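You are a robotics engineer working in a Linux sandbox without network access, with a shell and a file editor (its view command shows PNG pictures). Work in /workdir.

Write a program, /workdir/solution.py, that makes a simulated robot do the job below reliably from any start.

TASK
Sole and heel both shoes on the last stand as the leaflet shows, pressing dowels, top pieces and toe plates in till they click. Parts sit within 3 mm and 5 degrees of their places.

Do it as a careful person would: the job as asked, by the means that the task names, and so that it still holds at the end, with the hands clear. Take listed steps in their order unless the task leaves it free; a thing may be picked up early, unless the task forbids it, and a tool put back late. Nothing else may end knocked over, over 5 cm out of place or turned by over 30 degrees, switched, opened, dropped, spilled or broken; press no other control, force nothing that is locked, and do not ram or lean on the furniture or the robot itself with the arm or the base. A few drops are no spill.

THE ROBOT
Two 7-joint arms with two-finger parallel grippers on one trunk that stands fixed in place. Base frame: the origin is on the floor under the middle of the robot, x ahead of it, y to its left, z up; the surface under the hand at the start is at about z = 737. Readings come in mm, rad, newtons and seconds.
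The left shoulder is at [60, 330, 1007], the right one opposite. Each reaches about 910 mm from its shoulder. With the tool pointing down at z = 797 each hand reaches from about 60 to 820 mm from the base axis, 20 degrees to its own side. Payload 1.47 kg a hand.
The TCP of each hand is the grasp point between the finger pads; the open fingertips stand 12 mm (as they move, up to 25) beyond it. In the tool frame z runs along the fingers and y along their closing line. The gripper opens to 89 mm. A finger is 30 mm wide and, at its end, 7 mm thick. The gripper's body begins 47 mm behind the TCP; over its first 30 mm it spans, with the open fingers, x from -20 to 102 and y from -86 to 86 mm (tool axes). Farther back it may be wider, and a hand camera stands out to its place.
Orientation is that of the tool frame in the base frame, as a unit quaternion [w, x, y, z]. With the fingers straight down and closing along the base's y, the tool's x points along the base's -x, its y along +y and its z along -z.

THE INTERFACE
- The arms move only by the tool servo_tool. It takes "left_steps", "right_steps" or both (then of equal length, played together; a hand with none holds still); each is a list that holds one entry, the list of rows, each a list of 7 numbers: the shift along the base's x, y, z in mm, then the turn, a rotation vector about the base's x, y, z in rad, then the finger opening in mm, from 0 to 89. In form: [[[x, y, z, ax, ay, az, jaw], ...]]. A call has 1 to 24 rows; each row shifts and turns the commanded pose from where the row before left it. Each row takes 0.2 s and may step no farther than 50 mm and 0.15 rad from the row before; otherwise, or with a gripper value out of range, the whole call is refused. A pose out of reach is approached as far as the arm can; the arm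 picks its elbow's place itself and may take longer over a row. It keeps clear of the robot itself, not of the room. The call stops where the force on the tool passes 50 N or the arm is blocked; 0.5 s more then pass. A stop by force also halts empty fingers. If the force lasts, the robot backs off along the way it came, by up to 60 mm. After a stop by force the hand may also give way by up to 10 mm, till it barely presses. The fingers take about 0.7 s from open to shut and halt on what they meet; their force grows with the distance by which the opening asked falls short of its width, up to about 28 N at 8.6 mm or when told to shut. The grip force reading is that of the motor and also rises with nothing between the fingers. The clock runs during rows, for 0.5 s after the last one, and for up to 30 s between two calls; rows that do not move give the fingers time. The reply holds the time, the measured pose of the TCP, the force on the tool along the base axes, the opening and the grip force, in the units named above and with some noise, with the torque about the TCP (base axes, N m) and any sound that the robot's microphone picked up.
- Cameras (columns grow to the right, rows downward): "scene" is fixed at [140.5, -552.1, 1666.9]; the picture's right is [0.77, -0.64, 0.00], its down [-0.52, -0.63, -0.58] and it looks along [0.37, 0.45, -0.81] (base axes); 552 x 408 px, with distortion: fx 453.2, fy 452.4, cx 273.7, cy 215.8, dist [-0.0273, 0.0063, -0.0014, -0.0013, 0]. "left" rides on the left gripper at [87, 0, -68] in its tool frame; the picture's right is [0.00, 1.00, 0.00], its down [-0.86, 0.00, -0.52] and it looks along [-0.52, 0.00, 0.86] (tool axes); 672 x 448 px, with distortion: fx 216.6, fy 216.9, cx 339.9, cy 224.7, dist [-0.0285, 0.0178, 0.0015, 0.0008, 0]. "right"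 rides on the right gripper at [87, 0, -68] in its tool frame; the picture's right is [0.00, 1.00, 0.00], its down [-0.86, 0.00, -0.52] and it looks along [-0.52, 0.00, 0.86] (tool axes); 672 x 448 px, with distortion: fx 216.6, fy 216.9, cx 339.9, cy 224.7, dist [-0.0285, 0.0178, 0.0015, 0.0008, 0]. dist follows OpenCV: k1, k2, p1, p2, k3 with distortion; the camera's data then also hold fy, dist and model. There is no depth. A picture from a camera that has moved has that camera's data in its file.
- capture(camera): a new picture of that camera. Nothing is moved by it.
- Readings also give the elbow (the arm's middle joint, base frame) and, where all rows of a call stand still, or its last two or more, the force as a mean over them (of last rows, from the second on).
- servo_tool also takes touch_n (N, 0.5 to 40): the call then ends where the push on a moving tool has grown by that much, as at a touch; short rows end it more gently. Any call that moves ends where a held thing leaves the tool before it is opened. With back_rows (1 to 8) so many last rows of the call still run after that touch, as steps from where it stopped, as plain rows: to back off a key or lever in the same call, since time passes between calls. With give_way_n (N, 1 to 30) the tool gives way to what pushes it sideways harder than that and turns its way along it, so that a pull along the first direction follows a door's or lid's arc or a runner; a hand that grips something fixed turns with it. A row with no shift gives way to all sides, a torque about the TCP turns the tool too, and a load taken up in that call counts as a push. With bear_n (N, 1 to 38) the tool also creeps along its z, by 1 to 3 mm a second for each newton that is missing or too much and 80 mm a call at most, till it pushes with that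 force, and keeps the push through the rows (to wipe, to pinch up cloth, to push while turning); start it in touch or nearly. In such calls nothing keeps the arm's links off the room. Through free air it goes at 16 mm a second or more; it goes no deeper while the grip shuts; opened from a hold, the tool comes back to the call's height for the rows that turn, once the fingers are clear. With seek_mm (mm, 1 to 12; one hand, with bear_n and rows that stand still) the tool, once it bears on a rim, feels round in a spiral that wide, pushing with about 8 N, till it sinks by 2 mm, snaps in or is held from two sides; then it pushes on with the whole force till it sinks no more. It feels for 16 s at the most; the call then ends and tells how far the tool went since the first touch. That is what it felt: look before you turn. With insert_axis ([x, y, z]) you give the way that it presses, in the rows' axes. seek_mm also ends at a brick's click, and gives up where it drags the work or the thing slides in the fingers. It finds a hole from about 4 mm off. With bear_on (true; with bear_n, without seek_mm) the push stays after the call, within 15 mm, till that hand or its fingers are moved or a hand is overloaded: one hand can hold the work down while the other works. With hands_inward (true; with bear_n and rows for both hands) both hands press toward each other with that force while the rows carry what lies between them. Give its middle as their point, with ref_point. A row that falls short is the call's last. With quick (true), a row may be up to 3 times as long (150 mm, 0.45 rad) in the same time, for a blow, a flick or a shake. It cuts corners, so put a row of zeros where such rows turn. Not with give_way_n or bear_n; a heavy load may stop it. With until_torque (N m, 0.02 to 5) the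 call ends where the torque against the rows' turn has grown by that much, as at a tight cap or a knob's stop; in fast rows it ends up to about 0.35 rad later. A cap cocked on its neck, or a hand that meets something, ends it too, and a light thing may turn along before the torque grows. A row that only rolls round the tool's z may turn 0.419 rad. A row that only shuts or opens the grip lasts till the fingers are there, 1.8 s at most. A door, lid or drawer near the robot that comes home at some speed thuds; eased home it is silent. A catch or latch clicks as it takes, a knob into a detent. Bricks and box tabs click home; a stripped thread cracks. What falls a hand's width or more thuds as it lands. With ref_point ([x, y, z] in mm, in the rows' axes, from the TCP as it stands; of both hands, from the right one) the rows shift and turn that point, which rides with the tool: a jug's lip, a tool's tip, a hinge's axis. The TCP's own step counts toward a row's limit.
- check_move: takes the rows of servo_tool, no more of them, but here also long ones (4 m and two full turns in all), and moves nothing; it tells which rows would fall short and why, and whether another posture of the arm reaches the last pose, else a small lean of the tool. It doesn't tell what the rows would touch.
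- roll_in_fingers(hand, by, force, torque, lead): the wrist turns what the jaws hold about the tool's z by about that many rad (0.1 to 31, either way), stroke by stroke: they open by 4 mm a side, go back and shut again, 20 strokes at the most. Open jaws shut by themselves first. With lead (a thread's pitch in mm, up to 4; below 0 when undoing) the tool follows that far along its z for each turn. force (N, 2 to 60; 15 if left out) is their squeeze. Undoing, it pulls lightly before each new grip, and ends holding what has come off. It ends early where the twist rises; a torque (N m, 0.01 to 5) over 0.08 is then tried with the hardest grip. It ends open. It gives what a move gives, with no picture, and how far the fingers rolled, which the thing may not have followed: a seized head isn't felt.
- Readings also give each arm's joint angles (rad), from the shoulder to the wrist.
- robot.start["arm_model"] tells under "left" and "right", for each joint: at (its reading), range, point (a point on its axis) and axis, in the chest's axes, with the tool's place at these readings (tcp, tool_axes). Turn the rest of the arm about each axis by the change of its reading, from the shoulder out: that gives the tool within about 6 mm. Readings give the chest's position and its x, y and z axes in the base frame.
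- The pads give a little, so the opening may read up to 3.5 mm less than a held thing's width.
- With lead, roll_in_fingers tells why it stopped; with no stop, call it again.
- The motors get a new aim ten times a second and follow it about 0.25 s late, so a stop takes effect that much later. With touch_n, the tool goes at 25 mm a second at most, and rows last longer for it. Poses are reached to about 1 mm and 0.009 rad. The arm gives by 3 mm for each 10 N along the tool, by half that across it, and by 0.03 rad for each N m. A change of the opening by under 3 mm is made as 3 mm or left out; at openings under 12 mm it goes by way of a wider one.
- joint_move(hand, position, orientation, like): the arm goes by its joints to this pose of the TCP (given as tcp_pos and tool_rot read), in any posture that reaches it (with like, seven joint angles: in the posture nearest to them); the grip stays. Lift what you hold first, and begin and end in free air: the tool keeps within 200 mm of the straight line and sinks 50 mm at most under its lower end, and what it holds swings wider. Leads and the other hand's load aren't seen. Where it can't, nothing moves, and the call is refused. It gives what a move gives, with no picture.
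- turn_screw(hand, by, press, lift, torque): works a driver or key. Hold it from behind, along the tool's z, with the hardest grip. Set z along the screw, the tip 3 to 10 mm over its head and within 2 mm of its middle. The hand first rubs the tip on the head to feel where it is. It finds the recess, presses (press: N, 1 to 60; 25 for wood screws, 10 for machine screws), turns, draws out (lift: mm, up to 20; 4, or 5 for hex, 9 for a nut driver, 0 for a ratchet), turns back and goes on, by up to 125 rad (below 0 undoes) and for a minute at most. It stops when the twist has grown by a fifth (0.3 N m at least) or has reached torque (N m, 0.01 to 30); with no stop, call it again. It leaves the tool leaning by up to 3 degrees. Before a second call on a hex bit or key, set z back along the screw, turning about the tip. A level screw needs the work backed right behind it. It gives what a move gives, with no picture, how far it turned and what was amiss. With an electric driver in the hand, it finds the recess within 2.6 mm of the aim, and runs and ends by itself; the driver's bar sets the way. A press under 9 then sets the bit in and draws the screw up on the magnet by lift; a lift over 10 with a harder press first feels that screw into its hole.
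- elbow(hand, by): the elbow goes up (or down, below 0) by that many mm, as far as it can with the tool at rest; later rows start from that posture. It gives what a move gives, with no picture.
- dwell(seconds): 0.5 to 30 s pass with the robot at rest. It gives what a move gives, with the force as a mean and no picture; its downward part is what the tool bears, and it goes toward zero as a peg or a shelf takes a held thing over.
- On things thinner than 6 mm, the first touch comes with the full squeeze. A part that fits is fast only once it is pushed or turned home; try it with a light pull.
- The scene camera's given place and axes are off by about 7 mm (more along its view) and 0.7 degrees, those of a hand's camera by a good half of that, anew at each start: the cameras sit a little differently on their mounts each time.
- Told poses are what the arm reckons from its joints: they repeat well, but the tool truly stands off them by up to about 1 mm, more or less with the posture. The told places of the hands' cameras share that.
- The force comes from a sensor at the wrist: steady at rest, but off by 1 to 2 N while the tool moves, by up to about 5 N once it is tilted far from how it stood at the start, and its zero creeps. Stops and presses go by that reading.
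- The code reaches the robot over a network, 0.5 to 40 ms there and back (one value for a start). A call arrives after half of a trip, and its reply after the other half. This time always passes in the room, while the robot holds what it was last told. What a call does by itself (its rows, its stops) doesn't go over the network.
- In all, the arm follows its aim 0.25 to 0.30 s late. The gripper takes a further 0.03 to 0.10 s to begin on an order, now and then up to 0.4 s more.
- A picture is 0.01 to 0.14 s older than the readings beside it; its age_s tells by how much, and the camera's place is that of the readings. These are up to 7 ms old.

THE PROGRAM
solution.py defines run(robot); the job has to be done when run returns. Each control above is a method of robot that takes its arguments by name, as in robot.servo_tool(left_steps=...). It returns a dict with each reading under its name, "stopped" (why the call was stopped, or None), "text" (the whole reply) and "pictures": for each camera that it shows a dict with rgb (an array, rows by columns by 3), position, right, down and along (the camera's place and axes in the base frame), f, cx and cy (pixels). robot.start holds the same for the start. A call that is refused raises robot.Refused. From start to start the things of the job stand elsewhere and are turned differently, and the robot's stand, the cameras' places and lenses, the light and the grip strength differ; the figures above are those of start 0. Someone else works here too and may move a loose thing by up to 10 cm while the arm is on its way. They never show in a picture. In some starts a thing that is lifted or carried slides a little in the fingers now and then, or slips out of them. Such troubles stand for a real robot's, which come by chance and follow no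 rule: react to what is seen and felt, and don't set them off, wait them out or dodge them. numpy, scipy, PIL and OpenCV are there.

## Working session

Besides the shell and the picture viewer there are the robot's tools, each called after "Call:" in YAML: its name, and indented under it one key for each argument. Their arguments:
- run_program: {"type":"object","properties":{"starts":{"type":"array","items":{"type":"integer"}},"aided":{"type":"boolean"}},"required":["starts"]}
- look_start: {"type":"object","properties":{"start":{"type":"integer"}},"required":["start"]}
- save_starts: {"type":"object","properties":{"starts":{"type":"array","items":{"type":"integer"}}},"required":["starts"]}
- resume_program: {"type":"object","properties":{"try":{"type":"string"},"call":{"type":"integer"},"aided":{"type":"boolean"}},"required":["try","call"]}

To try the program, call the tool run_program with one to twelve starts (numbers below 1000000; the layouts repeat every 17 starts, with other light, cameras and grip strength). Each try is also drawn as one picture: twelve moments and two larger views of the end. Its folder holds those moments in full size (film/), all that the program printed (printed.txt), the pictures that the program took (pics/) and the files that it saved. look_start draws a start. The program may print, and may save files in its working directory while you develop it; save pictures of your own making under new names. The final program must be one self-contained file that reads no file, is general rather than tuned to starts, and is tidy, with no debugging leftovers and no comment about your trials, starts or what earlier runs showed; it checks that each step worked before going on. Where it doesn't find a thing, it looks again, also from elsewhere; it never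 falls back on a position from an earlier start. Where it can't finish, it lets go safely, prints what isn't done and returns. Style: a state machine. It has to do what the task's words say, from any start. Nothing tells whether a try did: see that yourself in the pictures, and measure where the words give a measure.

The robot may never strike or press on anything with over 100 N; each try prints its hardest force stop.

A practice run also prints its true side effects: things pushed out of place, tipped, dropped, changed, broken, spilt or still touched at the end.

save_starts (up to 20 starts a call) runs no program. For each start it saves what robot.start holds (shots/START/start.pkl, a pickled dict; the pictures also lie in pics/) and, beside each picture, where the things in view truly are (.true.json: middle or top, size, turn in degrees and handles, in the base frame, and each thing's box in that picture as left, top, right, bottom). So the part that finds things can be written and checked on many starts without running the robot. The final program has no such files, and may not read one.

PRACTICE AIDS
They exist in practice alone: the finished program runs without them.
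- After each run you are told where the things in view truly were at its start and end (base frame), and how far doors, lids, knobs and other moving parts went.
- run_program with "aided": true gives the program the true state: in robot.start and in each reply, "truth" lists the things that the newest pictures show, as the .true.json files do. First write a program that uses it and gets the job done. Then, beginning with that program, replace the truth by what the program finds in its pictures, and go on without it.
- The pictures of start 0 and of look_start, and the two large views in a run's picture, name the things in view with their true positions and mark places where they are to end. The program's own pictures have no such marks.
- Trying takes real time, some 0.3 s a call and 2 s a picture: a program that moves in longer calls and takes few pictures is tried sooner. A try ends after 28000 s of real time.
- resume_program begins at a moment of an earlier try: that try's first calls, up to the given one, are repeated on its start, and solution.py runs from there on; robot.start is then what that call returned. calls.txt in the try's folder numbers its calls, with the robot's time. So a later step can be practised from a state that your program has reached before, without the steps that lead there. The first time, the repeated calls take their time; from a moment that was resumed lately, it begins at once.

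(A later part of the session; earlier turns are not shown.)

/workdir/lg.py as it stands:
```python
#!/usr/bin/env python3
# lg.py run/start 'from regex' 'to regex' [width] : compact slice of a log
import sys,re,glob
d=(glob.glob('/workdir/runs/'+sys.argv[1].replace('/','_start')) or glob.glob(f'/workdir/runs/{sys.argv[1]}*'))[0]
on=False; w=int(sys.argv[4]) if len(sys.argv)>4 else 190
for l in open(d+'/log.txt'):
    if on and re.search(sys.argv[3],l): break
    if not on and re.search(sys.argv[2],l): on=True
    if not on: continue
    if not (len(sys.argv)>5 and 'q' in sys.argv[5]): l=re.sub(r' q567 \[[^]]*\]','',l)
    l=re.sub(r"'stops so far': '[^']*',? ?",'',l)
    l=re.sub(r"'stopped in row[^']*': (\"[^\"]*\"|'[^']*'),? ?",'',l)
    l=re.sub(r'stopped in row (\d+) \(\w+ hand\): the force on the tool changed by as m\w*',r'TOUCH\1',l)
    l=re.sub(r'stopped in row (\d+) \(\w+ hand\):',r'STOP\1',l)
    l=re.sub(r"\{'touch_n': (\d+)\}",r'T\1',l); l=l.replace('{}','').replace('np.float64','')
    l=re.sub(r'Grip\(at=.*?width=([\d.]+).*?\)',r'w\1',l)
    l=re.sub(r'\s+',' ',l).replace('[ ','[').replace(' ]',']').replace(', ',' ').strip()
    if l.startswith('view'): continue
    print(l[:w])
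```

Call:
run_program:
  starts: [99,100,101,102,103,104,105,106,107,108,109,110]

```text
start 99: the program ran to its end; ended at 1198 s after 608 calls; force stops 0; side effects: none; picture: runs/066_start99/film.png
truly, at the start (base frame, mm): steel shank middle [493.0, -388.0, 767.0], turned -6.0 degrees; cork filler middle [567.0, -333.0, 767.0], turned -6.0 degrees; leather sole middle [502.0, -145.0, 770.0], turned -2.0 degrees; dark heel lift middle [473.0, -235.0, 768.0], turned -6.0 degrees; pale heel lift middle [672.0, -257.0, 768.0], turned -6.0 degrees; dark heel lift middle [573.0, -246.0, 768.0], turned -6.0 degrees; steel shank middle [550.0, 473.0, 767.0], turned -8.0 degrees; cork filler middle [607.0, 401.0, 767.0], turned -8.0 degrees; leather sole middle [578.0, 216.0, 775.0], turned -8.0 degrees; dark heel lift middle [492.0, 330.0, 768.0], turned -8.0 degrees; pale heel lift middle [690.0, 301.0, 768.0], turned -8.0 degrees; dark heel lift middle [591.0, 315.0, 768.0], turned -8.0 degrees; heel dowel middle [585.0, -396.0, 776.0], turned -6.0 degrees; heel dowel middle [630.0, -401.0, 776.0], turned -6.0 degrees; rubber top piece middle [464.0, -323.0, 770.0], turned -6.0 degrees; toe plate middle [557.0, -454.0, 755.0], turned -11.0 degrees
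truly, at the end (base frame, mm): leather sole middle [582.0, -19.0, 881.0], turned -6.0 degrees; dark heel lift middle [495.0, -10.0, 879.0], turned -6.0 degrees; pale heel lift middle [494.0, -10.0, 885.0], turned -6.0 degrees; dark heel lift middle [495.0, -10.0, 891.0], turned -6.0 degrees; leather sole middle [594.0, 100.0, 881.0], turned -6.0 degrees; dark heel lift middle [507.0, 109.0, 891.0], turned -6.0 degrees; pale heel lift middle [507.0, 109.0, 885.0], turned -6.0 degrees; dark heel lift middle [507.0, 109.0, 879.0], turned -6.0 degrees; rubber top piece middle [494.0, -10.0, 899.0], turned -5.0 degrees; toe plate middle [690.0, -34.0, 888.0], turned -5.0 degrees; rubber top piece middle [506.0, 109.0, 899.0], turned -7.0 degrees; toe plate middle [702.0, 93.0, 888.0], turned -5.0 degrees; wax tin middle [392.0, -558.0, 761.0], turned -96.0 degrees; cream jar middle [424.0, -641.0, 771.0], turned -96.0 degrees; dauber middle [368.0, -691.0, 786.0], turned -96.0 degrees; parts board middle [594.0, 323.0, 764.0], turned -98.0 degrees

start 100: the program ran to its end; ended at 1023 s after 465 calls; force stops 0; side effects: none; picture: runs/066_start100/film.png
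truly, at the start (base frame, mm): steel shank middle [401.0, -321.0, 768.0], turned 0.0 degrees; cork filler middle [469.0, -258.0, 768.0], turned 0.0 degrees; leather sole middle [468.0, -71.0, 776.0], turned 0.0 degrees; dark heel lift middle [366.0, -170.0, 769.0], turned 0.0 degrees; pale heel lift middle [566.0, -172.0, 769.0], turned 0.0 degrees; dark heel lift middle [466.0, -171.0, 769.0], turned 0.0 degrees; steel shank middle [458.0, 524.0, 768.0], turned 0.0 degrees; cork filler middle [526.0, 461.0, 768.0], turned 0.0 degrees; leather sole middle [525.0, 274.0, 776.0], turned 0.0 degrees; dark heel lift middle [423.0, 374.0, 769.0], turned 0.0 degrees; pale heel lift middle [623.0, 375.0, 769.0], turned 0.0 degrees; dark heel lift middle [523.0, 374.0, 769.0], turned 0.0 degrees; heel dowel middle [494.0, -319.0, 777.0], turned 0.0 degrees; heel dowel middle [539.0, -320.0, 777.0], turned 0.0 degrees; rubber top piece middle [366.0, -258.0, 770.0], turned 0.0 degrees; toe plate middle [286.0, -101.0, 756.0], turned -155.0 degrees
truly, at the end (base frame, mm): steel shank middle [451.0, -19.0, 755.0], turned 0.0 degrees; cork filler middle [469.0, -258.0, 768.0], turned 0.0 degrees; leather sole middle [469.0, -72.0, 776.0], turned 0.0 degrees; dark heel lift middle [366.0, -170.0, 769.0], turned 0.0 degrees; pale heel lift middle [566.0, -172.0, 769.0], turned 0.0 degrees; dark heel lift middle [466.0, -171.0, 769.0], turned 0.0 degrees; steel shank middle [462.0, 36.0, 877.0], turned 0.0 degrees; cork filler middle [526.0, 461.0, 768.0], turned 0.0 degrees; leather sole middle [525.0, 274.0, 776.0], turned 0.0 degrees; dark heel lift middle [423.0, 374.0, 769.0], turned 0.0 degrees; pale heel lift middle [623.0, 375.0, 769.0], turned 0.0 degrees; dark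 heel lift middle [523.0, 374.0, 769.0], turned 0.0 degrees; heel dowel middle [494.0, -319.0, 777.0], turned 0.0 degrees; heel dowel middle [539.0, -320.0, 777.0], turned 0.0 degrees; rubber top piece middle [365.0, -258.0, 770.0], turned 0.0 degrees; toe plate middle [286.0, -101.0, 756.0], turned -155.0 degrees

start 101: the program ran to its end; ended at 2441 s after 1309 calls; force stops 2, the hardest at 50 N; side effects: none; picture: runs/066_start101/film.png
truly, at the start (base frame, mm): steel shank middle [377.0, -506.0, 755.0], turned -1.0 degrees; cork filler middle [446.0, -445.0, 756.0], turned -1.0 degrees; leather sole middle [448.0, -258.0, 764.0], turned -1.0 degrees; dark heel lift middle [345.0, -356.0, 757.0], turned -1.0 degrees; pale heel lift middle [545.0, -361.0, 757.0], turned -1.0 degrees; dark heel lift middle [445.0, -358.0, 757.0], turned -1.0 degrees; steel shank middle [484.0, 384.0, 755.0], turned -12.0 degrees; cork filler middle [537.0, 309.0, 756.0], turned -12.0 degrees; leather sole middle [628.0, -34.0, 741.0], turned -16.0 degrees; dark heel lift middle [419.0, 245.0, 757.0], turned -12.0 degrees; pale heel lift middle [615.0, 205.0, 757.0], turned -12.0 degrees; dark heel lift middle [517.0, 225.0, 757.0], turned -12.0 degrees; heel dowel middle [470.0, -507.0, 765.0], turned -1.0 degrees; heel dowel middle [515.0, -508.0, 765.0], turned -1.0 degrees; rubber top piece middle [343.0, -444.0, 758.0], turned -1.0 degrees; toe plate middle [329.0, -582.0, 744.0], turned -113.0 degrees
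truly, at the end (base frame, mm): leather sole middle [447.0, -143.0, 870.0], turned -1.0 degrees; dark heel lift middle [359.0, -141.0, 880.0], turned 0.0 degrees; pale heel lift middle [361.0, -22.0, 874.0], turned 0.0 degrees; dark heel lift middle [359.0, -142.0, 868.0], turned 0.0 degrees; leather sole middle [449.0, -22.0, 870.0], turned -1.0 degrees; dark heel lift middle [361.0, -21.0, 880.0], turned 0.0 degrees; pale heel lift middle [359.0, -142.0, 874.0], turned 0.0 degrees; dark heel lift middle [360.0, -21.0, 868.0], turned -1.0 degrees; heel dowel middle [346.0, -141.0, 867.0], turned 45.0 degrees; heel dowel middle [376.0, -142.0, 867.0], turned 16.0 degrees; rubber top piece middle [361.0, -21.0, 887.0], turned -1.0 degrees; toe plate middle [329.0, -582.0, 744.0], turned -113.0 degrees; rubber top piece middle [436.0, 331.0, 758.0], turned -12.0 degrees; toe plate middle [709.0, 314.0, 744.0], turned -173.0 degrees; parts board middle [519.0, 232.0, 752.0], turned -102.0 degrees; parts board middle [446.0, -366.0, 752.0], turned -91.0 degrees

start 102: the program ran to its end; ended at 1158 s after 570 calls; force stops 1, the hardest at 50 N; side effects: none; picture: runs/066_start102/film.png
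truly, at the start (base frame, mm): steel shank middle [380.0, -387.0, 751.0], turned -3.0 degrees; cork filler middle [451.0, -328.0, 751.0], turned -3.0 degrees; leather sole middle [459.0, -141.0, 759.0], turned -3.0 degrees; dark heel lift middle [352.0, -235.0, 752.0], turned -3.0 degrees; pale heel lift middle [552.0, -246.0, 752.0], turned -3.0 degrees; dark heel lift middle [452.0, -241.0, 752.0], turned -3.0 degrees; steel shank middle [492.0, 453.0, 751.0], turned -5.0 degrees; cork filler middle [554.0, 384.0, 751.0], turned -5.0 degrees; leather sole middle [708.0, 156.0, 751.0], turned 176.0 degrees; dark heel lift middle [442.0, 307.0, 752.0], turned -5.0 degrees; pale heel lift middle [641.0, 288.0, 752.0], turned -5.0 degrees; dark heel lift middle [542.0, 298.0, 752.0], turned -5.0 degrees; heel dowel middle [472.0, -390.0, 760.0], turned -3.0 degrees; heel dowel middle [517.0, -393.0, 760.0], turned -3.0 degrees; rubber top piece middle [347.0, -323.0, 754.0], turned -3.0 degrees; toe plate middle [605.0, -420.0, 736.0], turned -34.0 degrees
truly, at the end (base frame, mm): leather sole middle [495.0, -26.0, 865.0], turned -4.0 degrees; dark heel lift middle [408.0, -20.0, 875.0], turned -4.0 degrees; pale heel lift middle [407.0, -20.0, 869.0], turned -4.0 degrees; dark heel lift middle [407.0, -20.0, 863.0], turned -4.0 degrees; leather sole middle [503.0, 93.0, 865.0], turned -4.0 degrees; dark heel lift middle [416.0, 99.0, 875.0], turned -4.0 degrees; pale heel lift middle [416.0, 100.0, 869.0], turned -4.0 degrees; dark heel lift middle [416.0, 100.0, 863.0], turned -4.0 degrees; rubber top piece middle [407.0, -20.0, 883.0], turned -4.0 degrees; toe plate middle [612.0, 90.0, 871.0], turned -4.0 degrees; rubber top piece middle [415.0, 100.0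, 883.0], turned -4.0 degrees; toe plate middle [603.0, -38.0, 871.0], turned -4.0 degrees; wax tin middle [322.0, -570.0, 745.0], turned -94.0 degrees; cream jar middle [356.0, -653.0, 755.0], turned -94.0 degrees; parts board middle [453.0, -249.0, 748.0], turned -93.0 degrees; parts board middle [544.0, 306.0, 748.0], turned -95.0 degrees

start 103: the program ran to its end; ended at 1132 s after 535 calls; force stops 1, the hardest at 50 N; side effects: none; picture: runs/066_start103/film.png
truly, at the start (base frame, mm): steel shank middle [345.0, -327.0, 757.0], turned 2.0 degrees; cork filler middle [410.0, -261.0, 757.0], turned 2.0 degrees; leather sole middle [402.0, -75.0, 766.0], turned 2.0 degrees; dark heel lift middle [304.0, -178.0, 759.0], turned 2.0 degrees; pale heel lift middle [504.0, -172.0, 759.0], turned 2.0 degrees; dark heel lift middle [404.0, -175.0, 759.0], turned 2.0 degrees; steel shank middle [390.0, 509.0, 757.0], turned 4.0 degrees; cork filler middle [461.0, 451.0, 757.0], turned 4.0 degrees; leather sole middle [668.0, 162.0, 743.0], turned 52.0 degrees; dark heel lift middle [364.0, 357.0, 759.0], turned 4.0 degrees; pale heel lift middle [563.0, 371.0, 759.0], turned 4.0 degrees; dark heel lift middle [463.0, 364.0, 759.0], turned 4.0 degrees; heel dowel middle [437.0, -322.0, 767.0], turned 2.0 degrees; heel dowel middle [482.0, -320.0, 767.0], turned 2.0 degrees; rubber top piece middle [307.0, -266.0, 760.0], turned 2.0 degrees; toe plate middle [361.0, -417.0, 746.0], turned -152.0 degrees
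truly, at the end (base frame, mm): leather sole middle [422.0, 27.0, 872.0], turned 3.0 degrees; dark heel lift middle [328.0, 143.0, 882.0], turned 3.0 degrees; pale heel lift middle [334.0, 22.0, 876.0], turned 3.0 degrees; dark heel lift middle [334.0, 23.0, 870.0], turned 3.0 degrees; leather sole middle [416.0, 147.0, 872.0], turned 3.0 degrees; dark heel lift middle [334.0, 22.0, 882.0], turned 3.0 degrees; pale heel lift middle [328.0, 142.0, 876.0], turned 3.0 degrees; dark heel lift middle [328.0, 142.0, 870.0], turned 3.0 degrees; rubber top piece middle [334.0, 22.0, 889.0], turned 3.0 degrees; toe plate middle [530.0, 28.0, 878.0], turned 4.0 degrees; rubber top piece middle [328.0, 142.0, 889.0], turned 3.0 degrees; toe plate middle [524.0, 156.0, 878.0], turned 3.0 degrees; wax tin middle [315.0, -534.0, 751.0], turned -87.0 degrees; parts board middle [464.0, 372.0, 754.0], turned -86.0 degrees; cream jar middle [359.0, -612.0, 762.0], turned -87.0 degrees; dauber middle [312.0, -670.0, 777.0], turned -87.0 degrees

start 104: the program ran to its end; ended at 1182 s after 573 calls; force stops 1, the hardest at 60 N; side effects: none; picture: runs/066_start104/film.png
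truly, at the start (base frame, mm): steel shank middle [447.0, -523.0, 760.0], turned 8.0 degrees; cork filler middle [505.0, -451.0, 760.0], turned 8.0 degrees; leather sole middle [477.0, -266.0, 768.0], turned 8.0 degrees; dark heel lift middle [390.0, -379.0, 761.0], turned 8.0 degrees; pale heel lift middle [588.0, -351.0, 761.0], turned 8.0 degrees; dark heel lift middle [489.0, -365.0, 761.0], turned 8.0 degrees; steel shank middle [416.0, 408.0, 760.0], turned 10.0 degrees; cork filler middle [493.0, 358.0, 760.0], turned 10.0 degrees; leather sole middle [524.0, 174.0, 768.0], turned 10.0 degrees; dark heel lift middle [406.0, 254.0, 761.0], turned 10.0 degrees; pale heel lift middle [603.0, 289.0, 761.0], turned 10.0 degrees; dark heel lift middle [505.0, 272.0, 761.0], turned 10.0 degrees; heel dowel middle [538.0, -508.0, 769.0], turned 8.0 degrees; heel dowel middle [583.0, -502.0, 769.0], turned 8.0 degrees; rubber top piece middle [403.0, -466.0, 762.0], turned 8.0 degrees; toe plate middle [633.0, -524.0, 745.0], turned -65.0 degrees
truly, at the end (base frame, mm): leather sole middle [502.0, -103.0, 874.0], turned 2.0 degrees; dark heel lift middle [414.0, -106.0, 884.0], turned 2.0 degrees; pale heel lift middle [414.0, -106.0, 878.0], turned 2.0 degrees; dark heel lift middle [413.0, -106.0, 872.0], turned 2.0 degrees; leather sole middle [498.0, 16.0, 874.0], turned 2.0 degrees; dark heel lift middle [411.0, 14.0, 884.0], turned 1.0 degrees; pale heel lift middle [411.0, 14.0, 878.0], turned 1.0 degrees; dark heel lift middle [410.0, 14.0, 872.0], turned 2.0 degrees; rubber top piece middle [413.0, -106.0, 892.0], turned 2.0 degrees; toe plate middle [610.0, -105.0, 880.0], turned 1.0 degrees; rubber top piece middle [410.0, 14.0, 892.0], turned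 2.0 degrees; toe plate middle [606.0, 23.0, 880.0], turned 1.0 degrees; parts board middle [492.0, -373.0, 756.0], turned -82.0 degrees; parts board middle [505.0, 280.0, 756.0], turned -80.0 degrees; wax tin middle [382.0, -662.0, 753.0], turned -88.0 degrees; cream jar middle [424.0, -741.0, 764.0], turned -88.0 degrees

start 105: the program ran to its end; ended at 1365 s after 618 calls; force stops 1, the hardest at 57 N; side effects: none; picture: runs/066_start105/film.png
truly, at the start (base frame, mm): steel shank middle [497.0, -411.0, 764.0], turned 8.0 degrees; cork filler middle [555.0, -340.0, 765.0], turned 8.0 degrees; leather sole middle [527.0, -155.0, 773.0], turned 8.0 degrees; dark heel lift middle [441.0, -268.0, 766.0], turned 8.0 degrees; pale heel lift middle [639.0, -240.0, 766.0], turned 8.0 degrees; dark heel lift middle [540.0, -254.0, 766.0], turned 8.0 degrees; steel shank middle [419.0, 462.0, 764.0], turned 20.0 degrees; cork filler middle [504.0, 426.0, 765.0], turned 20.0 degrees; leather sole middle [567.0, 250.0, 773.0], turned 20.0 degrees; dark heel lift middle [437.0, 309.0, 766.0], turned 20.0 degrees; pale heel lift middle [625.0, 378.0, 766.0], turned 20.0 degrees; dark heel lift middle [531.0, 343.0, 766.0], turned 20.0 degrees; heel dowel middle [589.0, -397.0, 774.0], turned 8.0 degrees; heel dowel middle [633.0, -390.0, 774.0], turned 8.0 degrees; rubber top piece middle [453.0, -355.0, 767.0], turned 8.0 degrees; toe plate middle [444.0, -495.0, 753.0], turned 111.0 degrees
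truly, at the end (base frame, mm): leather sole middle [511.0, -35.0, 879.0], turned 6.0 degrees; leather sole middle [497.0, 84.0, 879.0], turned 7.0 degrees; dark heel lift middle [410.0, 74.0, 877.0], turned 6.0 degrees; pale heel lift middle [410.0, 74.0, 883.0], turned 6.0 degrees; dark heel lift middle [410.0, 74.0, 889.0], turned 6.0 degrees; toe plate middle [619.0, -26.0, 885.0], turned 7.0 degrees; rubber top piece middle [409.0, 74.0, 896.0], turned 6.0 degrees; toe plate middle [604.0, 101.0, 885.0], turned 5.0 degrees; wax tin middle [441.0, -602.0, 758.0], turned -83.0 degrees; parts board middle [529.0, 351.0, 761.0], turned -70.0 degrees; cream jar middle [490.0, -677.0, 769.0], turned -83.0 degrees; parts board middle [542.0, -262.0, 761.0], turned -82.0 degrees; dauber middle [447.0, -737.0, 784.0], turned -83.0 degrees; edge dye bottle middle [493.0, -787.0, 782.0], turned -83.0 degrees

start 106: the program ran to its end; ended at 1115 s after 540 calls; force stops 2, the hardest at 56 N; side effects: none; picture: runs/066_start106/film.png
truly, at the start (base frame, mm): steel shank middle [409.0, -442.0, 760.0], turned -7.0 degrees; cork filler middle [484.0, -387.0, 760.0], turned -7.0 degrees; leather sole middle [503.0, -201.0, 768.0], turned -7.0 degrees; dark heel lift middle [391.0, -289.0, 761.0], turned -7.0 degrees; pale heel lift middle [590.0, -312.0, 761.0], turned -7.0 degrees; dark heel lift middle [490.0, -301.0, 761.0], turned -7.0 degrees; steel shank middle [511.0, 400.0, 760.0], turned -18.0 degrees; cork filler middle [556.0, 320.0, 760.0], turned -18.0 degrees; leather sole middle [497.0, 142.0, 768.0], turned -18.0 degrees; dark heel lift middle [431.0, 268.0, 761.0], turned -18.0 degrees; pale heel lift middle [621.0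, 208.0, 761.0], turned -18.0 degrees; dark heel lift middle [526.0, 238.0, 761.0], turned -18.0 degrees; heel dowel middle [501.0, -451.0, 769.0], turned -7.0 degrees; heel dowel middle [546.0, -456.0, 769.0], turned -7.0 degrees; rubber top piece middle [381.0, -376.0, 762.0], turned -7.0 degrees; toe plate middle [423.0, -528.0, 748.0], turned -116.0 degrees
truly, at the end (base frame, mm): leather sole middle [506.0, -85.0, 874.0], turned 2.0 degrees; dark heel lift middle [418.0, -87.0, 884.0], turned 1.0 degrees; pale heel lift middle [418.0, -88.0, 878.0], turned 2.0 degrees; dark heel lift middle [418.0, -88.0, 872.0], turned 2.0 degrees; leather sole middle [503.0, 34.0, 874.0], turned 2.0 degrees; dark heel lift middle [415.0, 32.0, 884.0], turned 2.0 degrees; pale heel lift middle [415.0, 32.0, 878.0], turned 2.0 degrees; dark heel lift middle [415.0, 32.0, 872.0], turned 2.0 degrees; rubber top piece middle [418.0, -88.0, 892.0], turned 1.0 degrees; toe plate middle [614.0, -86.0, 880.0], turned 1.0 degrees; rubber top piece middle [415.0, 32.0, 892.0], turned 1.0 degrees; toe plate middle [611.0, 42.0, 880.0], turned 2.0 degrees; parts board middle [491.0, -309.0, 756.0], turned -97.0 degrees; wax tin middle [386.0, -644.0, 753.0], turned -88.0 degrees; parts board middle [530.0, 245.0, 756.0], turned -108.0 degrees; cream jar middle [428.0, -723.0, 764.0], turned -88.0 degrees

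start 107: the program ran to its end; ended at 1590 s after 697 calls; force stops 2, the hardest at 63 N; side effects: none; picture: runs/066_start107/film.png
truly, at the start (base frame, mm): steel shank middle [484.0, -445.0, 759.0], turned 5.0 degrees; cork filler middle [545.0, -377.0, 759.0], turned 5.0 degrees; leather sole middle [527.0, -190.0, 767.0], turned 5.0 degrees; dark heel lift middle [435.0, -299.0, 760.0], turned 5.0 degrees; pale heel lift middle [634.0, -281.0, 760.0], turned 5.0 degrees; dark heel lift middle [534.0, -290.0, 760.0], turned 5.0 degrees; steel shank middle [564.0, 448.0, 759.0], turned -10.0 degrees; cork filler middle [619.0, 374.0, 759.0], turned -10.0 degrees; leather sole middle [749.0, 155.0, 760.0], turned -179.0 degrees; dark heel lift middle [502.0, 307.0, 760.0], turned -10.0 degrees; pale heel lift middle [699.0, 271.0, 760.0], turned -10.0 degrees; dark heel lift middle [600.0, 289.0, 760.0], turned -10.0 degrees; heel dowel middle [576.0, -435.0, 768.0], turned 5.0 degrees; heel dowel middle [621.0, -431.0, 768.0], turned 5.0 degrees; rubber top piece middle [442.0, -387.0, 762.0], turned 5.0 degrees; toe plate middle [543.0, -504.0, 747.0], turned 148.0 degrees
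truly, at the end (base frame, mm): leather sole middle [557.0, -79.0, 873.0], turned 0.0 degrees; dark heel lift middle [469.0, -79.0, 883.0], turned 0.0 degrees; pale heel lift middle [469.0, -79.0, 877.0], turned 0.0 degrees; dark heel lift middle [469.0, -79.0, 871.0], turned 0.0 degrees; leather sole middle [558.0, 41.0, 874.0], turned 0.0 degrees; dark heel lift middle [470.0, 41.0, 884.0], turned 0.0 degrees; pale heel lift middle [469.0, 41.0, 878.0], turned 0.0 degrees; dark heel lift middle [470.0, 41.0, 872.0], turned 0.0 degrees; rubber top piece middle [469.0, -79.0, 891.0], turned -1.0 degrees; toe plate middle [666.0, 44.0, 880.0], turned 0.0 degrees; rubber top piece middle [469.0, 41.0, 891.0], turned -1.0 degrees; toe plate middle [665.0, -84.0, 880.0], turned 0.0 degrees; wax tin middle [419.0, -634.0, 753.0], turned -90.0 degrees; parts board middle [536.0, -298.0, 756.0], turned -85.0 degrees; cream jar middle [459.0, -714.0, 763.0], turned -90.0 degrees; parts board middle [603.0, 297.0, 756.0], turned -100.0 degrees

start 108: the program ran to its end; ended at 1184 s after 588 calls; force stops 0; side effects: none; picture: runs/066_start108/film.png
truly, at the start (base frame, mm): steel shank middle [598.0, -314.0, 760.0], turned 1.0 degrees; cork filler middle [664.0, -249.0, 760.0], turned 1.0 degrees; leather sole middle [657.0, -62.0, 768.0], turned 1.0 degrees; dark heel lift middle [558.0, -164.0, 761.0], turned 1.0 degrees; pale heel lift middle [758.0, -160.0, 761.0], turned 1.0 degrees; dark heel lift middle [658.0, -162.0, 761.0], turned 1.0 degrees; steel shank middle [531.0, 533.0, 760.0], turned 9.0 degrees; cork filler middle [608.0, 481.0, 760.0], turned 9.0 degrees; leather sole middle [636.0, 296.0, 768.0], turned 9.0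 degrees; dark heel lift middle [520.0, 379.0, 761.0], turned 9.0 degrees; pale heel lift middle [717.0, 411.0, 761.0], turned 9.0 degrees; dark heel lift middle [619.0, 395.0, 761.0], turned 9.0 degrees; heel dowel middle [690.0, -310.0, 769.0], turned 1.0 degrees; heel dowel middle [735.0, -309.0, 769.0], turned 1.0 degrees; rubber top piece middle [560.0, -252.0, 762.0], turned 1.0 degrees; toe plate middle [818.0, 100.0, 748.0], turned 81.0 degrees
truly, at the end (base frame, mm): leather sole middle [652.0, 56.0, 874.0], turned 5.0 degrees; dark heel lift middle [565.0, 48.0, 884.0], turned 5.0 degrees; pale heel lift middle [565.0, 48.0, 878.0], turned 5.0 degrees; dark heel lift middle [553.0, 167.0, 884.0], turned 5.0 degrees; leather sole middle [640.0, 175.0, 874.0], turned 5.0 degrees; dark heel lift middle [564.0, 48.0, 872.0], turned 5.0 degrees; pale heel lift middle [553.0, 167.0, 878.0], turned 5.0 degrees; dark heel lift middle [553.0, 167.0, 872.0], turned 5.0 degrees; rubber top piece middle [564.0, 47.0, 892.0], turned 5.0 degrees; toe plate middle [748.0, 189.0, 880.0], turned 6.0 degrees; rubber top piece middle [552.0, 167.0, 892.0], turned 7.0 degrees; toe plate middle [760.0, 62.0, 880.0], turned 5.0 degrees; wax tin middle [570.0, -510.0, 753.0], turned -85.0 degrees; parts board middle [618.0, 403.0, 756.0], turned -81.0 degrees; dauber middle [572.0, -645.0, 779.0], turned -85.0 degrees; cream jar middle [617.0, -585.0, 764.0], turned -85.0 degrees

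start 109: the program ran to its end; ended at 1280 s after 595 calls; force stops 0; side effects: none; picture: runs/066_start109/film.png
truly, at the start (base frame, mm): steel shank middle [382.0, -426.0, 769.0], turned 0.0 degrees; cork filler middle [449.0, -363.0, 769.0], turned 0.0 degrees; leather sole middle [446.0, -176.0, 778.0], turned 0.0 degrees; dark heel lift middle [346.0, -276.0, 771.0], turned 0.0 degrees; pale heel lift middle [546.0, -275.0, 771.0], turned 0.0 degrees; dark heel lift middle [446.0, -276.0, 771.0], turned 0.0 degrees; steel shank middle [454.0, 428.0, 769.0], turned -4.0 degrees; cork filler middle [517.0, 361.0, 769.0], turned -4.0 degrees; leather sole middle [502.0, 174.0, 778.0], turned -4.0 degrees; dark heel lift middle [408.0, 281.0, 771.0], turned -4.0 degrees; pale heel lift middle [607.0, 268.0, 771.0], turned -4.0 degrees; dark heel lift middle [508.0, 274.0, 771.0], turned -4.0 degrees; heel dowel middle [475.0, -424.0, 779.0], turned 0.0 degrees; heel dowel middle [520.0, -423.0, 779.0], turned 0.0 degrees; rubber top piece middle [346.0, -364.0, 772.0], turned 0.0 degrees; toe plate middle [608.0, -221.0, 758.0], turned 23.0 degrees
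truly, at the end (base frame, mm): leather sole middle [461.0, -47.0, 884.0], turned 3.0 degrees; dark heel lift middle [373.0, -51.0, 894.0], turned 3.0 degrees; pale heel lift middle [373.0, -51.0, 888.0], turned 3.0 degrees; dark heel lift middle [373.0, -51.0, 882.0], turned 3.0 degrees; leather sole middle [455.0, 73.0, 884.0], turned 3.0 degrees; dark heel lift middle [367.0, 69.0, 894.0], turned 2.0 degrees; pale heel lift middle [367.0, 69.0, 888.0], turned 2.0 degrees; dark heel lift middle [367.0, 69.0, 882.0], turned 3.0 degrees; rubber top piece middle [373.0, -51.0, 901.0], turned 3.0 degrees; toe plate middle [569.0, -46.0, 890.0], turned 3.0 degrees; rubber top piece middle [367.0, 69.0, 901.0], turned 1.0 degrees; toe plate middle [563.0, 82.0, 890.0], turned 1.0 degrees; wax tin middle [352.0, -608.0, 763.0], turned -87.0 degrees; parts board middle [447.0, -284.0, 766.0], turned -90.0 degrees; parts board middle [509.0, 282.0, 766.0], turned -94.0 degrees; cream jar middle [396.0, -686.0, 774.0], turned -87.0 degrees

start 110: the program ran to its end; ended at 1296 s after 630 calls; force stops 0; side effects: none; picture: runs/066_start110/film.png
truly, at the start (base frame, mm): steel shank middle [563.0, -386.0, 765.0], turned -2.0 degrees; cork filler middle [633.0, -326.0, 765.0], turned -2.0 degrees; leather sole middle [637.0, -139.0, 773.0], turned -2.0 degrees; dark heel lift middle [533.0, -235.0, 766.0], turned -2.0 degrees; pale heel lift middle [732.0, -242.0, 766.0], turned -2.0 degrees; dark heel lift middle [632.0, -239.0, 766.0], turned -2.0 degrees; steel shank middle [473.0, 486.0, 765.0], turned 15.0 degrees; cork filler middle [555.0, 443.0, 765.0], turned 15.0 degrees; leather sole middle [792.0, 203.0, 750.0], turned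 77.0 degrees; dark heel lift middle [478.0, 332.0, 766.0], turned 15.0 degrees; pale heel lift middle [671.0, 384.0, 766.0], turned 15.0 degrees; dark heel lift middle [574.0, 358.0, 766.0], turned 15.0 degrees; heel dowel middle [656.0, -388.0, 774.0], turned -2.0 degrees; heel dowel middle [701.0, -389.0, 774.0], turned -2.0 degrees; rubber top piece middle [529.0, -323.0, 767.0], turned -2.0 degrees; toe plate middle [769.0, -348.0, 762.0], turned -140.0 degrees
truly, at the end (base frame, mm): leather sole middle [613.0, 19.0, 879.0], turned 5.0 degrees; dark heel lift middle [526.0, 10.0, 877.0], turned 6.0 degrees; pale heel lift middle [525.0, 10.0, 883.0], turned 6.0 degrees; dark heel lift middle [526.0, 10.0, 889.0], turned 6.0 degrees; leather sole middle [601.0, 138.0, 879.0], turned 5.0 degrees; dark heel lift middle [513.0, 130.0, 877.0], turned 5.0 degrees; pale heel lift middle [514.0, 130.0, 883.0], turned 5.0 degrees; dark heel lift middle [514.0, 130.0, 889.0], turned 5.0 degrees; rubber top piece middle [525.0, 10.0, 897.0], turned 6.0 degrees; toe plate middle [709.0, 152.0, 885.0], turned 5.0 degrees; rubber top piece middle [514.0, 129.0, 897.0], turned 5.0 degrees; toe plate middle [721.0, 25.0, 885.0], turned 5.0 degrees; wax tin middle [531.0, -547.0, 758.0], turned -85.0 degrees; parts board middle [573.0, 366.0, 761.0], turned -75.0 degrees; cream jar middle [579.0, -623.0, 769.0], turned -85.0 degrees; dauber middle [534.0, -682.0, 784.0], turned -85.0 degrees
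```

```bash
cd /workdir; ./ds.py 066 420 -a | grep '#\ \|!\|via'
```

```text
# 066_start99
  19 toe plate L #554 via-set S
# 066_start100
  0 shank R #0 !SLIP S
  1 shank L #86 via-set !missed S via-set !SLIP S40 S
# 066_start101
  12 pale lift L #333 !SLIP S
  17 top piece R #888 S26 !notthere S5 S
# 066_start102
# 066_start103
# 066_start104
  1 shank L #60 !SLIP S
# 066_start105
  19 toe plate L #515 !notthere S !NOWAY S via-set S via-set !notthere S via-set S
# 066_start106
# 066_start107
  7 dowel L #224 !SLIP S via-set S
  15 dark lift L #462 !SLIP S via-set !notround via-set !notround via-sli
  18 toe plate R #574 !notthere S3 S
  19 toe plate L #628 !askew
# 066_start108
  19 toe plate L #530 via-set S
# 066_start109
  19 toe plate L #513 !notthere S via-set S via-set S
# 066_start110
  2 cork filler L #101 !SLIP S
  8 sole L #278 !notin S
  9 sole R #317 !missed S
  10 dark lift R #352 !SLIP Sgrep: warning: stray \ before white space
```

```bash
cd /workdir && ./lg.py 066_start100 '== plan \[0\]' '== finish' 190 | grep "== plan\|== insert\|== carry\|== set_down\|>>>\|^plan\|locate shank.*\[.*yaw\|left the" | head -50; echo; ./lg.py 066_start101 '== find \[16\]' '== finish' 190 | grep "== plan\|== insert\|== carry\|== set_down\|>>>\|^plan\|locate .*yaw\|left the" | head -50; grep "locate top piece" runs/066_start101/log.txt | head -5
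```

```text
== plan [0] shank right call 45 real 103
plan right cost 73 w14.5 (False 0 0 0) pick [401.11 -321.38 789.76] yaw -0.5 tilt 180.0 put [458.87 34.88 902.73] yaw -0.5 tilt 168.5
== carry [0] shank right call 55 real 123
#56 t110 r 24 [54.45 355.32 98.81] j2 -> [433.8 -108.6 919.3] F [0.1 0.0 -0.2] o 2.4 g 0.1 E0/0/368 STOP16 the held thing left the tool; the comm {'heard': 'thud' }
>>> Setback: STOP16 the held thing left the tool; the commanded pose is now the measured one
locate shank v[17 18] 1.4s [435.33 -108. 760.38] yaw 1.9 tilt 0.0
== plan [0] shank right call 62 real 140
plan left cost 94 w14.5 (False 0 0 0) pick [458.2 524.53 789.59] yaw 0.3 tilt 180.0 put [458.87 34.88 902.73] yaw -0.5 tilt 168.5
>>> HOLD l 94 14 (0 0 0 0)
== carry [0] shank right call 73 real 163
== insert [0] shank right call 76 real 175
>>> short shank 4.6
>>> seen 0.94 [-0.98 0.18 -0.08] [0.48 -0.21 0.06]
>>> before -0.1
== plan [1] shank left call 86 real 189
plan left cost 123 w66.9209546694392 (False 0 0 0) pick [433.4 -120.13 774.39] yaw -99.1 tilt 180.0 put [548.67 152.5 904.15] yaw -11.4 tilt 180.0
>>> HOLD l 123 67 (0 0 0 0) via set down
>>> tight
>>> Setback: the grip has missed
>>> tight
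locate shank v[25 26] 1.7s [444.3 -109.82 760.72] yaw 2.9 tilt 0.0
== plan [1] shank left call 107 real 356
plan right cost 137 w66.90722720393688 (False 0 0 0) pick [442.57 -120.52 774.33] yaw 80.8 tilt 179.2 put [530.34 146.21 904.05] yaw 47.5 tilt 179.2
>>> HOLD r 137 67 (0 0 0 0) via set down
>>> tight
== carry [1] shank left call 116 real 455
== set_down [1] shank left call 116 real 455
>>> tight
#117 t328 r 24 [87.99 267.39 146.86] j0 T10 -> [450.5 -41.9 934.0] F [0.1 0.4 0.4] o 0.0 g 16.7 E-1/3/441 STOP11 the held thing left the tool; the comm {'heard': 'thud' }
>>> Setback: STOP11 the held thing left the tool; the commanded pose is now the measured one
locate shank v[29 30] 2.3s [462.21 35.67 877.3] yaw -0.7 tilt 12.2
locate shank v[71 72] 1.9s [461.29 36.12 877.95] yaw 179.7 tilt 13.8
locate shank v[105 106] 2.2s [461.71 36.12 878.5] yaw 179.6 tilt 13.6
>>> Not done: shank (left shoe) cork filler (left shoe) cork filler (right shoe) dowel (right shoe) dowel (right shoe) dowel (left shoe) dowel (left shoe) sole (left shoe) sole (right shoe) 

locate top piece v[95 96] 6.2s [329.47 -442.28 762.87] yaw -1.3 tilt 0.0
locate top piece v[109 110] 2.2s [329.32 -443.35 762.08] yaw -1.2 tilt 0.0
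locate top piece v[125 126] 2.9s [329.73 -442.8 762.13] yaw -1.4 tilt 0.0
== plan [16] top piece left call 861 real 1553
plan right cost 95 w64.0 (False 180 0 0) pick [343.05 -444.63 776.19] yaw 89.5 tilt 177.9 put [360.82 -21.04 909.78] yaw 89.5 tilt 180.0
>>> HOLD r 95 64 (0 180 0 0)
== carry [16] top piece left call 869 real 1566
== insert [16] top piece left call 876 real 1579
>>> short top piece 1.1
>>> seen 0.94 [-0.08 -0.05 1.] [-0.15 -0.1 -0.14]
>>> before 1.4
>>> pressed 1 26 -0.2
locate top piece v[197 198] 2.5s [422.4 333.58 761.31] yaw -11.4 tilt 0.0
== plan [17] top piece right call 1242 real 2076
plan left cost 92 w64.0 (False 0 0 0) pick [436.13 330.8 775.54] yaw -101.4 tilt 180.0 put [359.49 -141.41 908.86] yaw -90.7 tilt 180.0
>>> HOLD l 92 64 (0 0 0 0)
>>> Setback: the top piece is not where it was
>>> calls 1309 pics 212 real 2188
  locate top piece v[7, 8] 0.3s
  locate top piece v[13, 14] 0.4s [ 329.3  -444.05  761.73] yaw -0.5 tilt 2.1
  locate top piece v[61, 62] 2.2s
  locate top piece v[79, 80] 2.3s
  locate top piece v[81, 82] 3.6s
```

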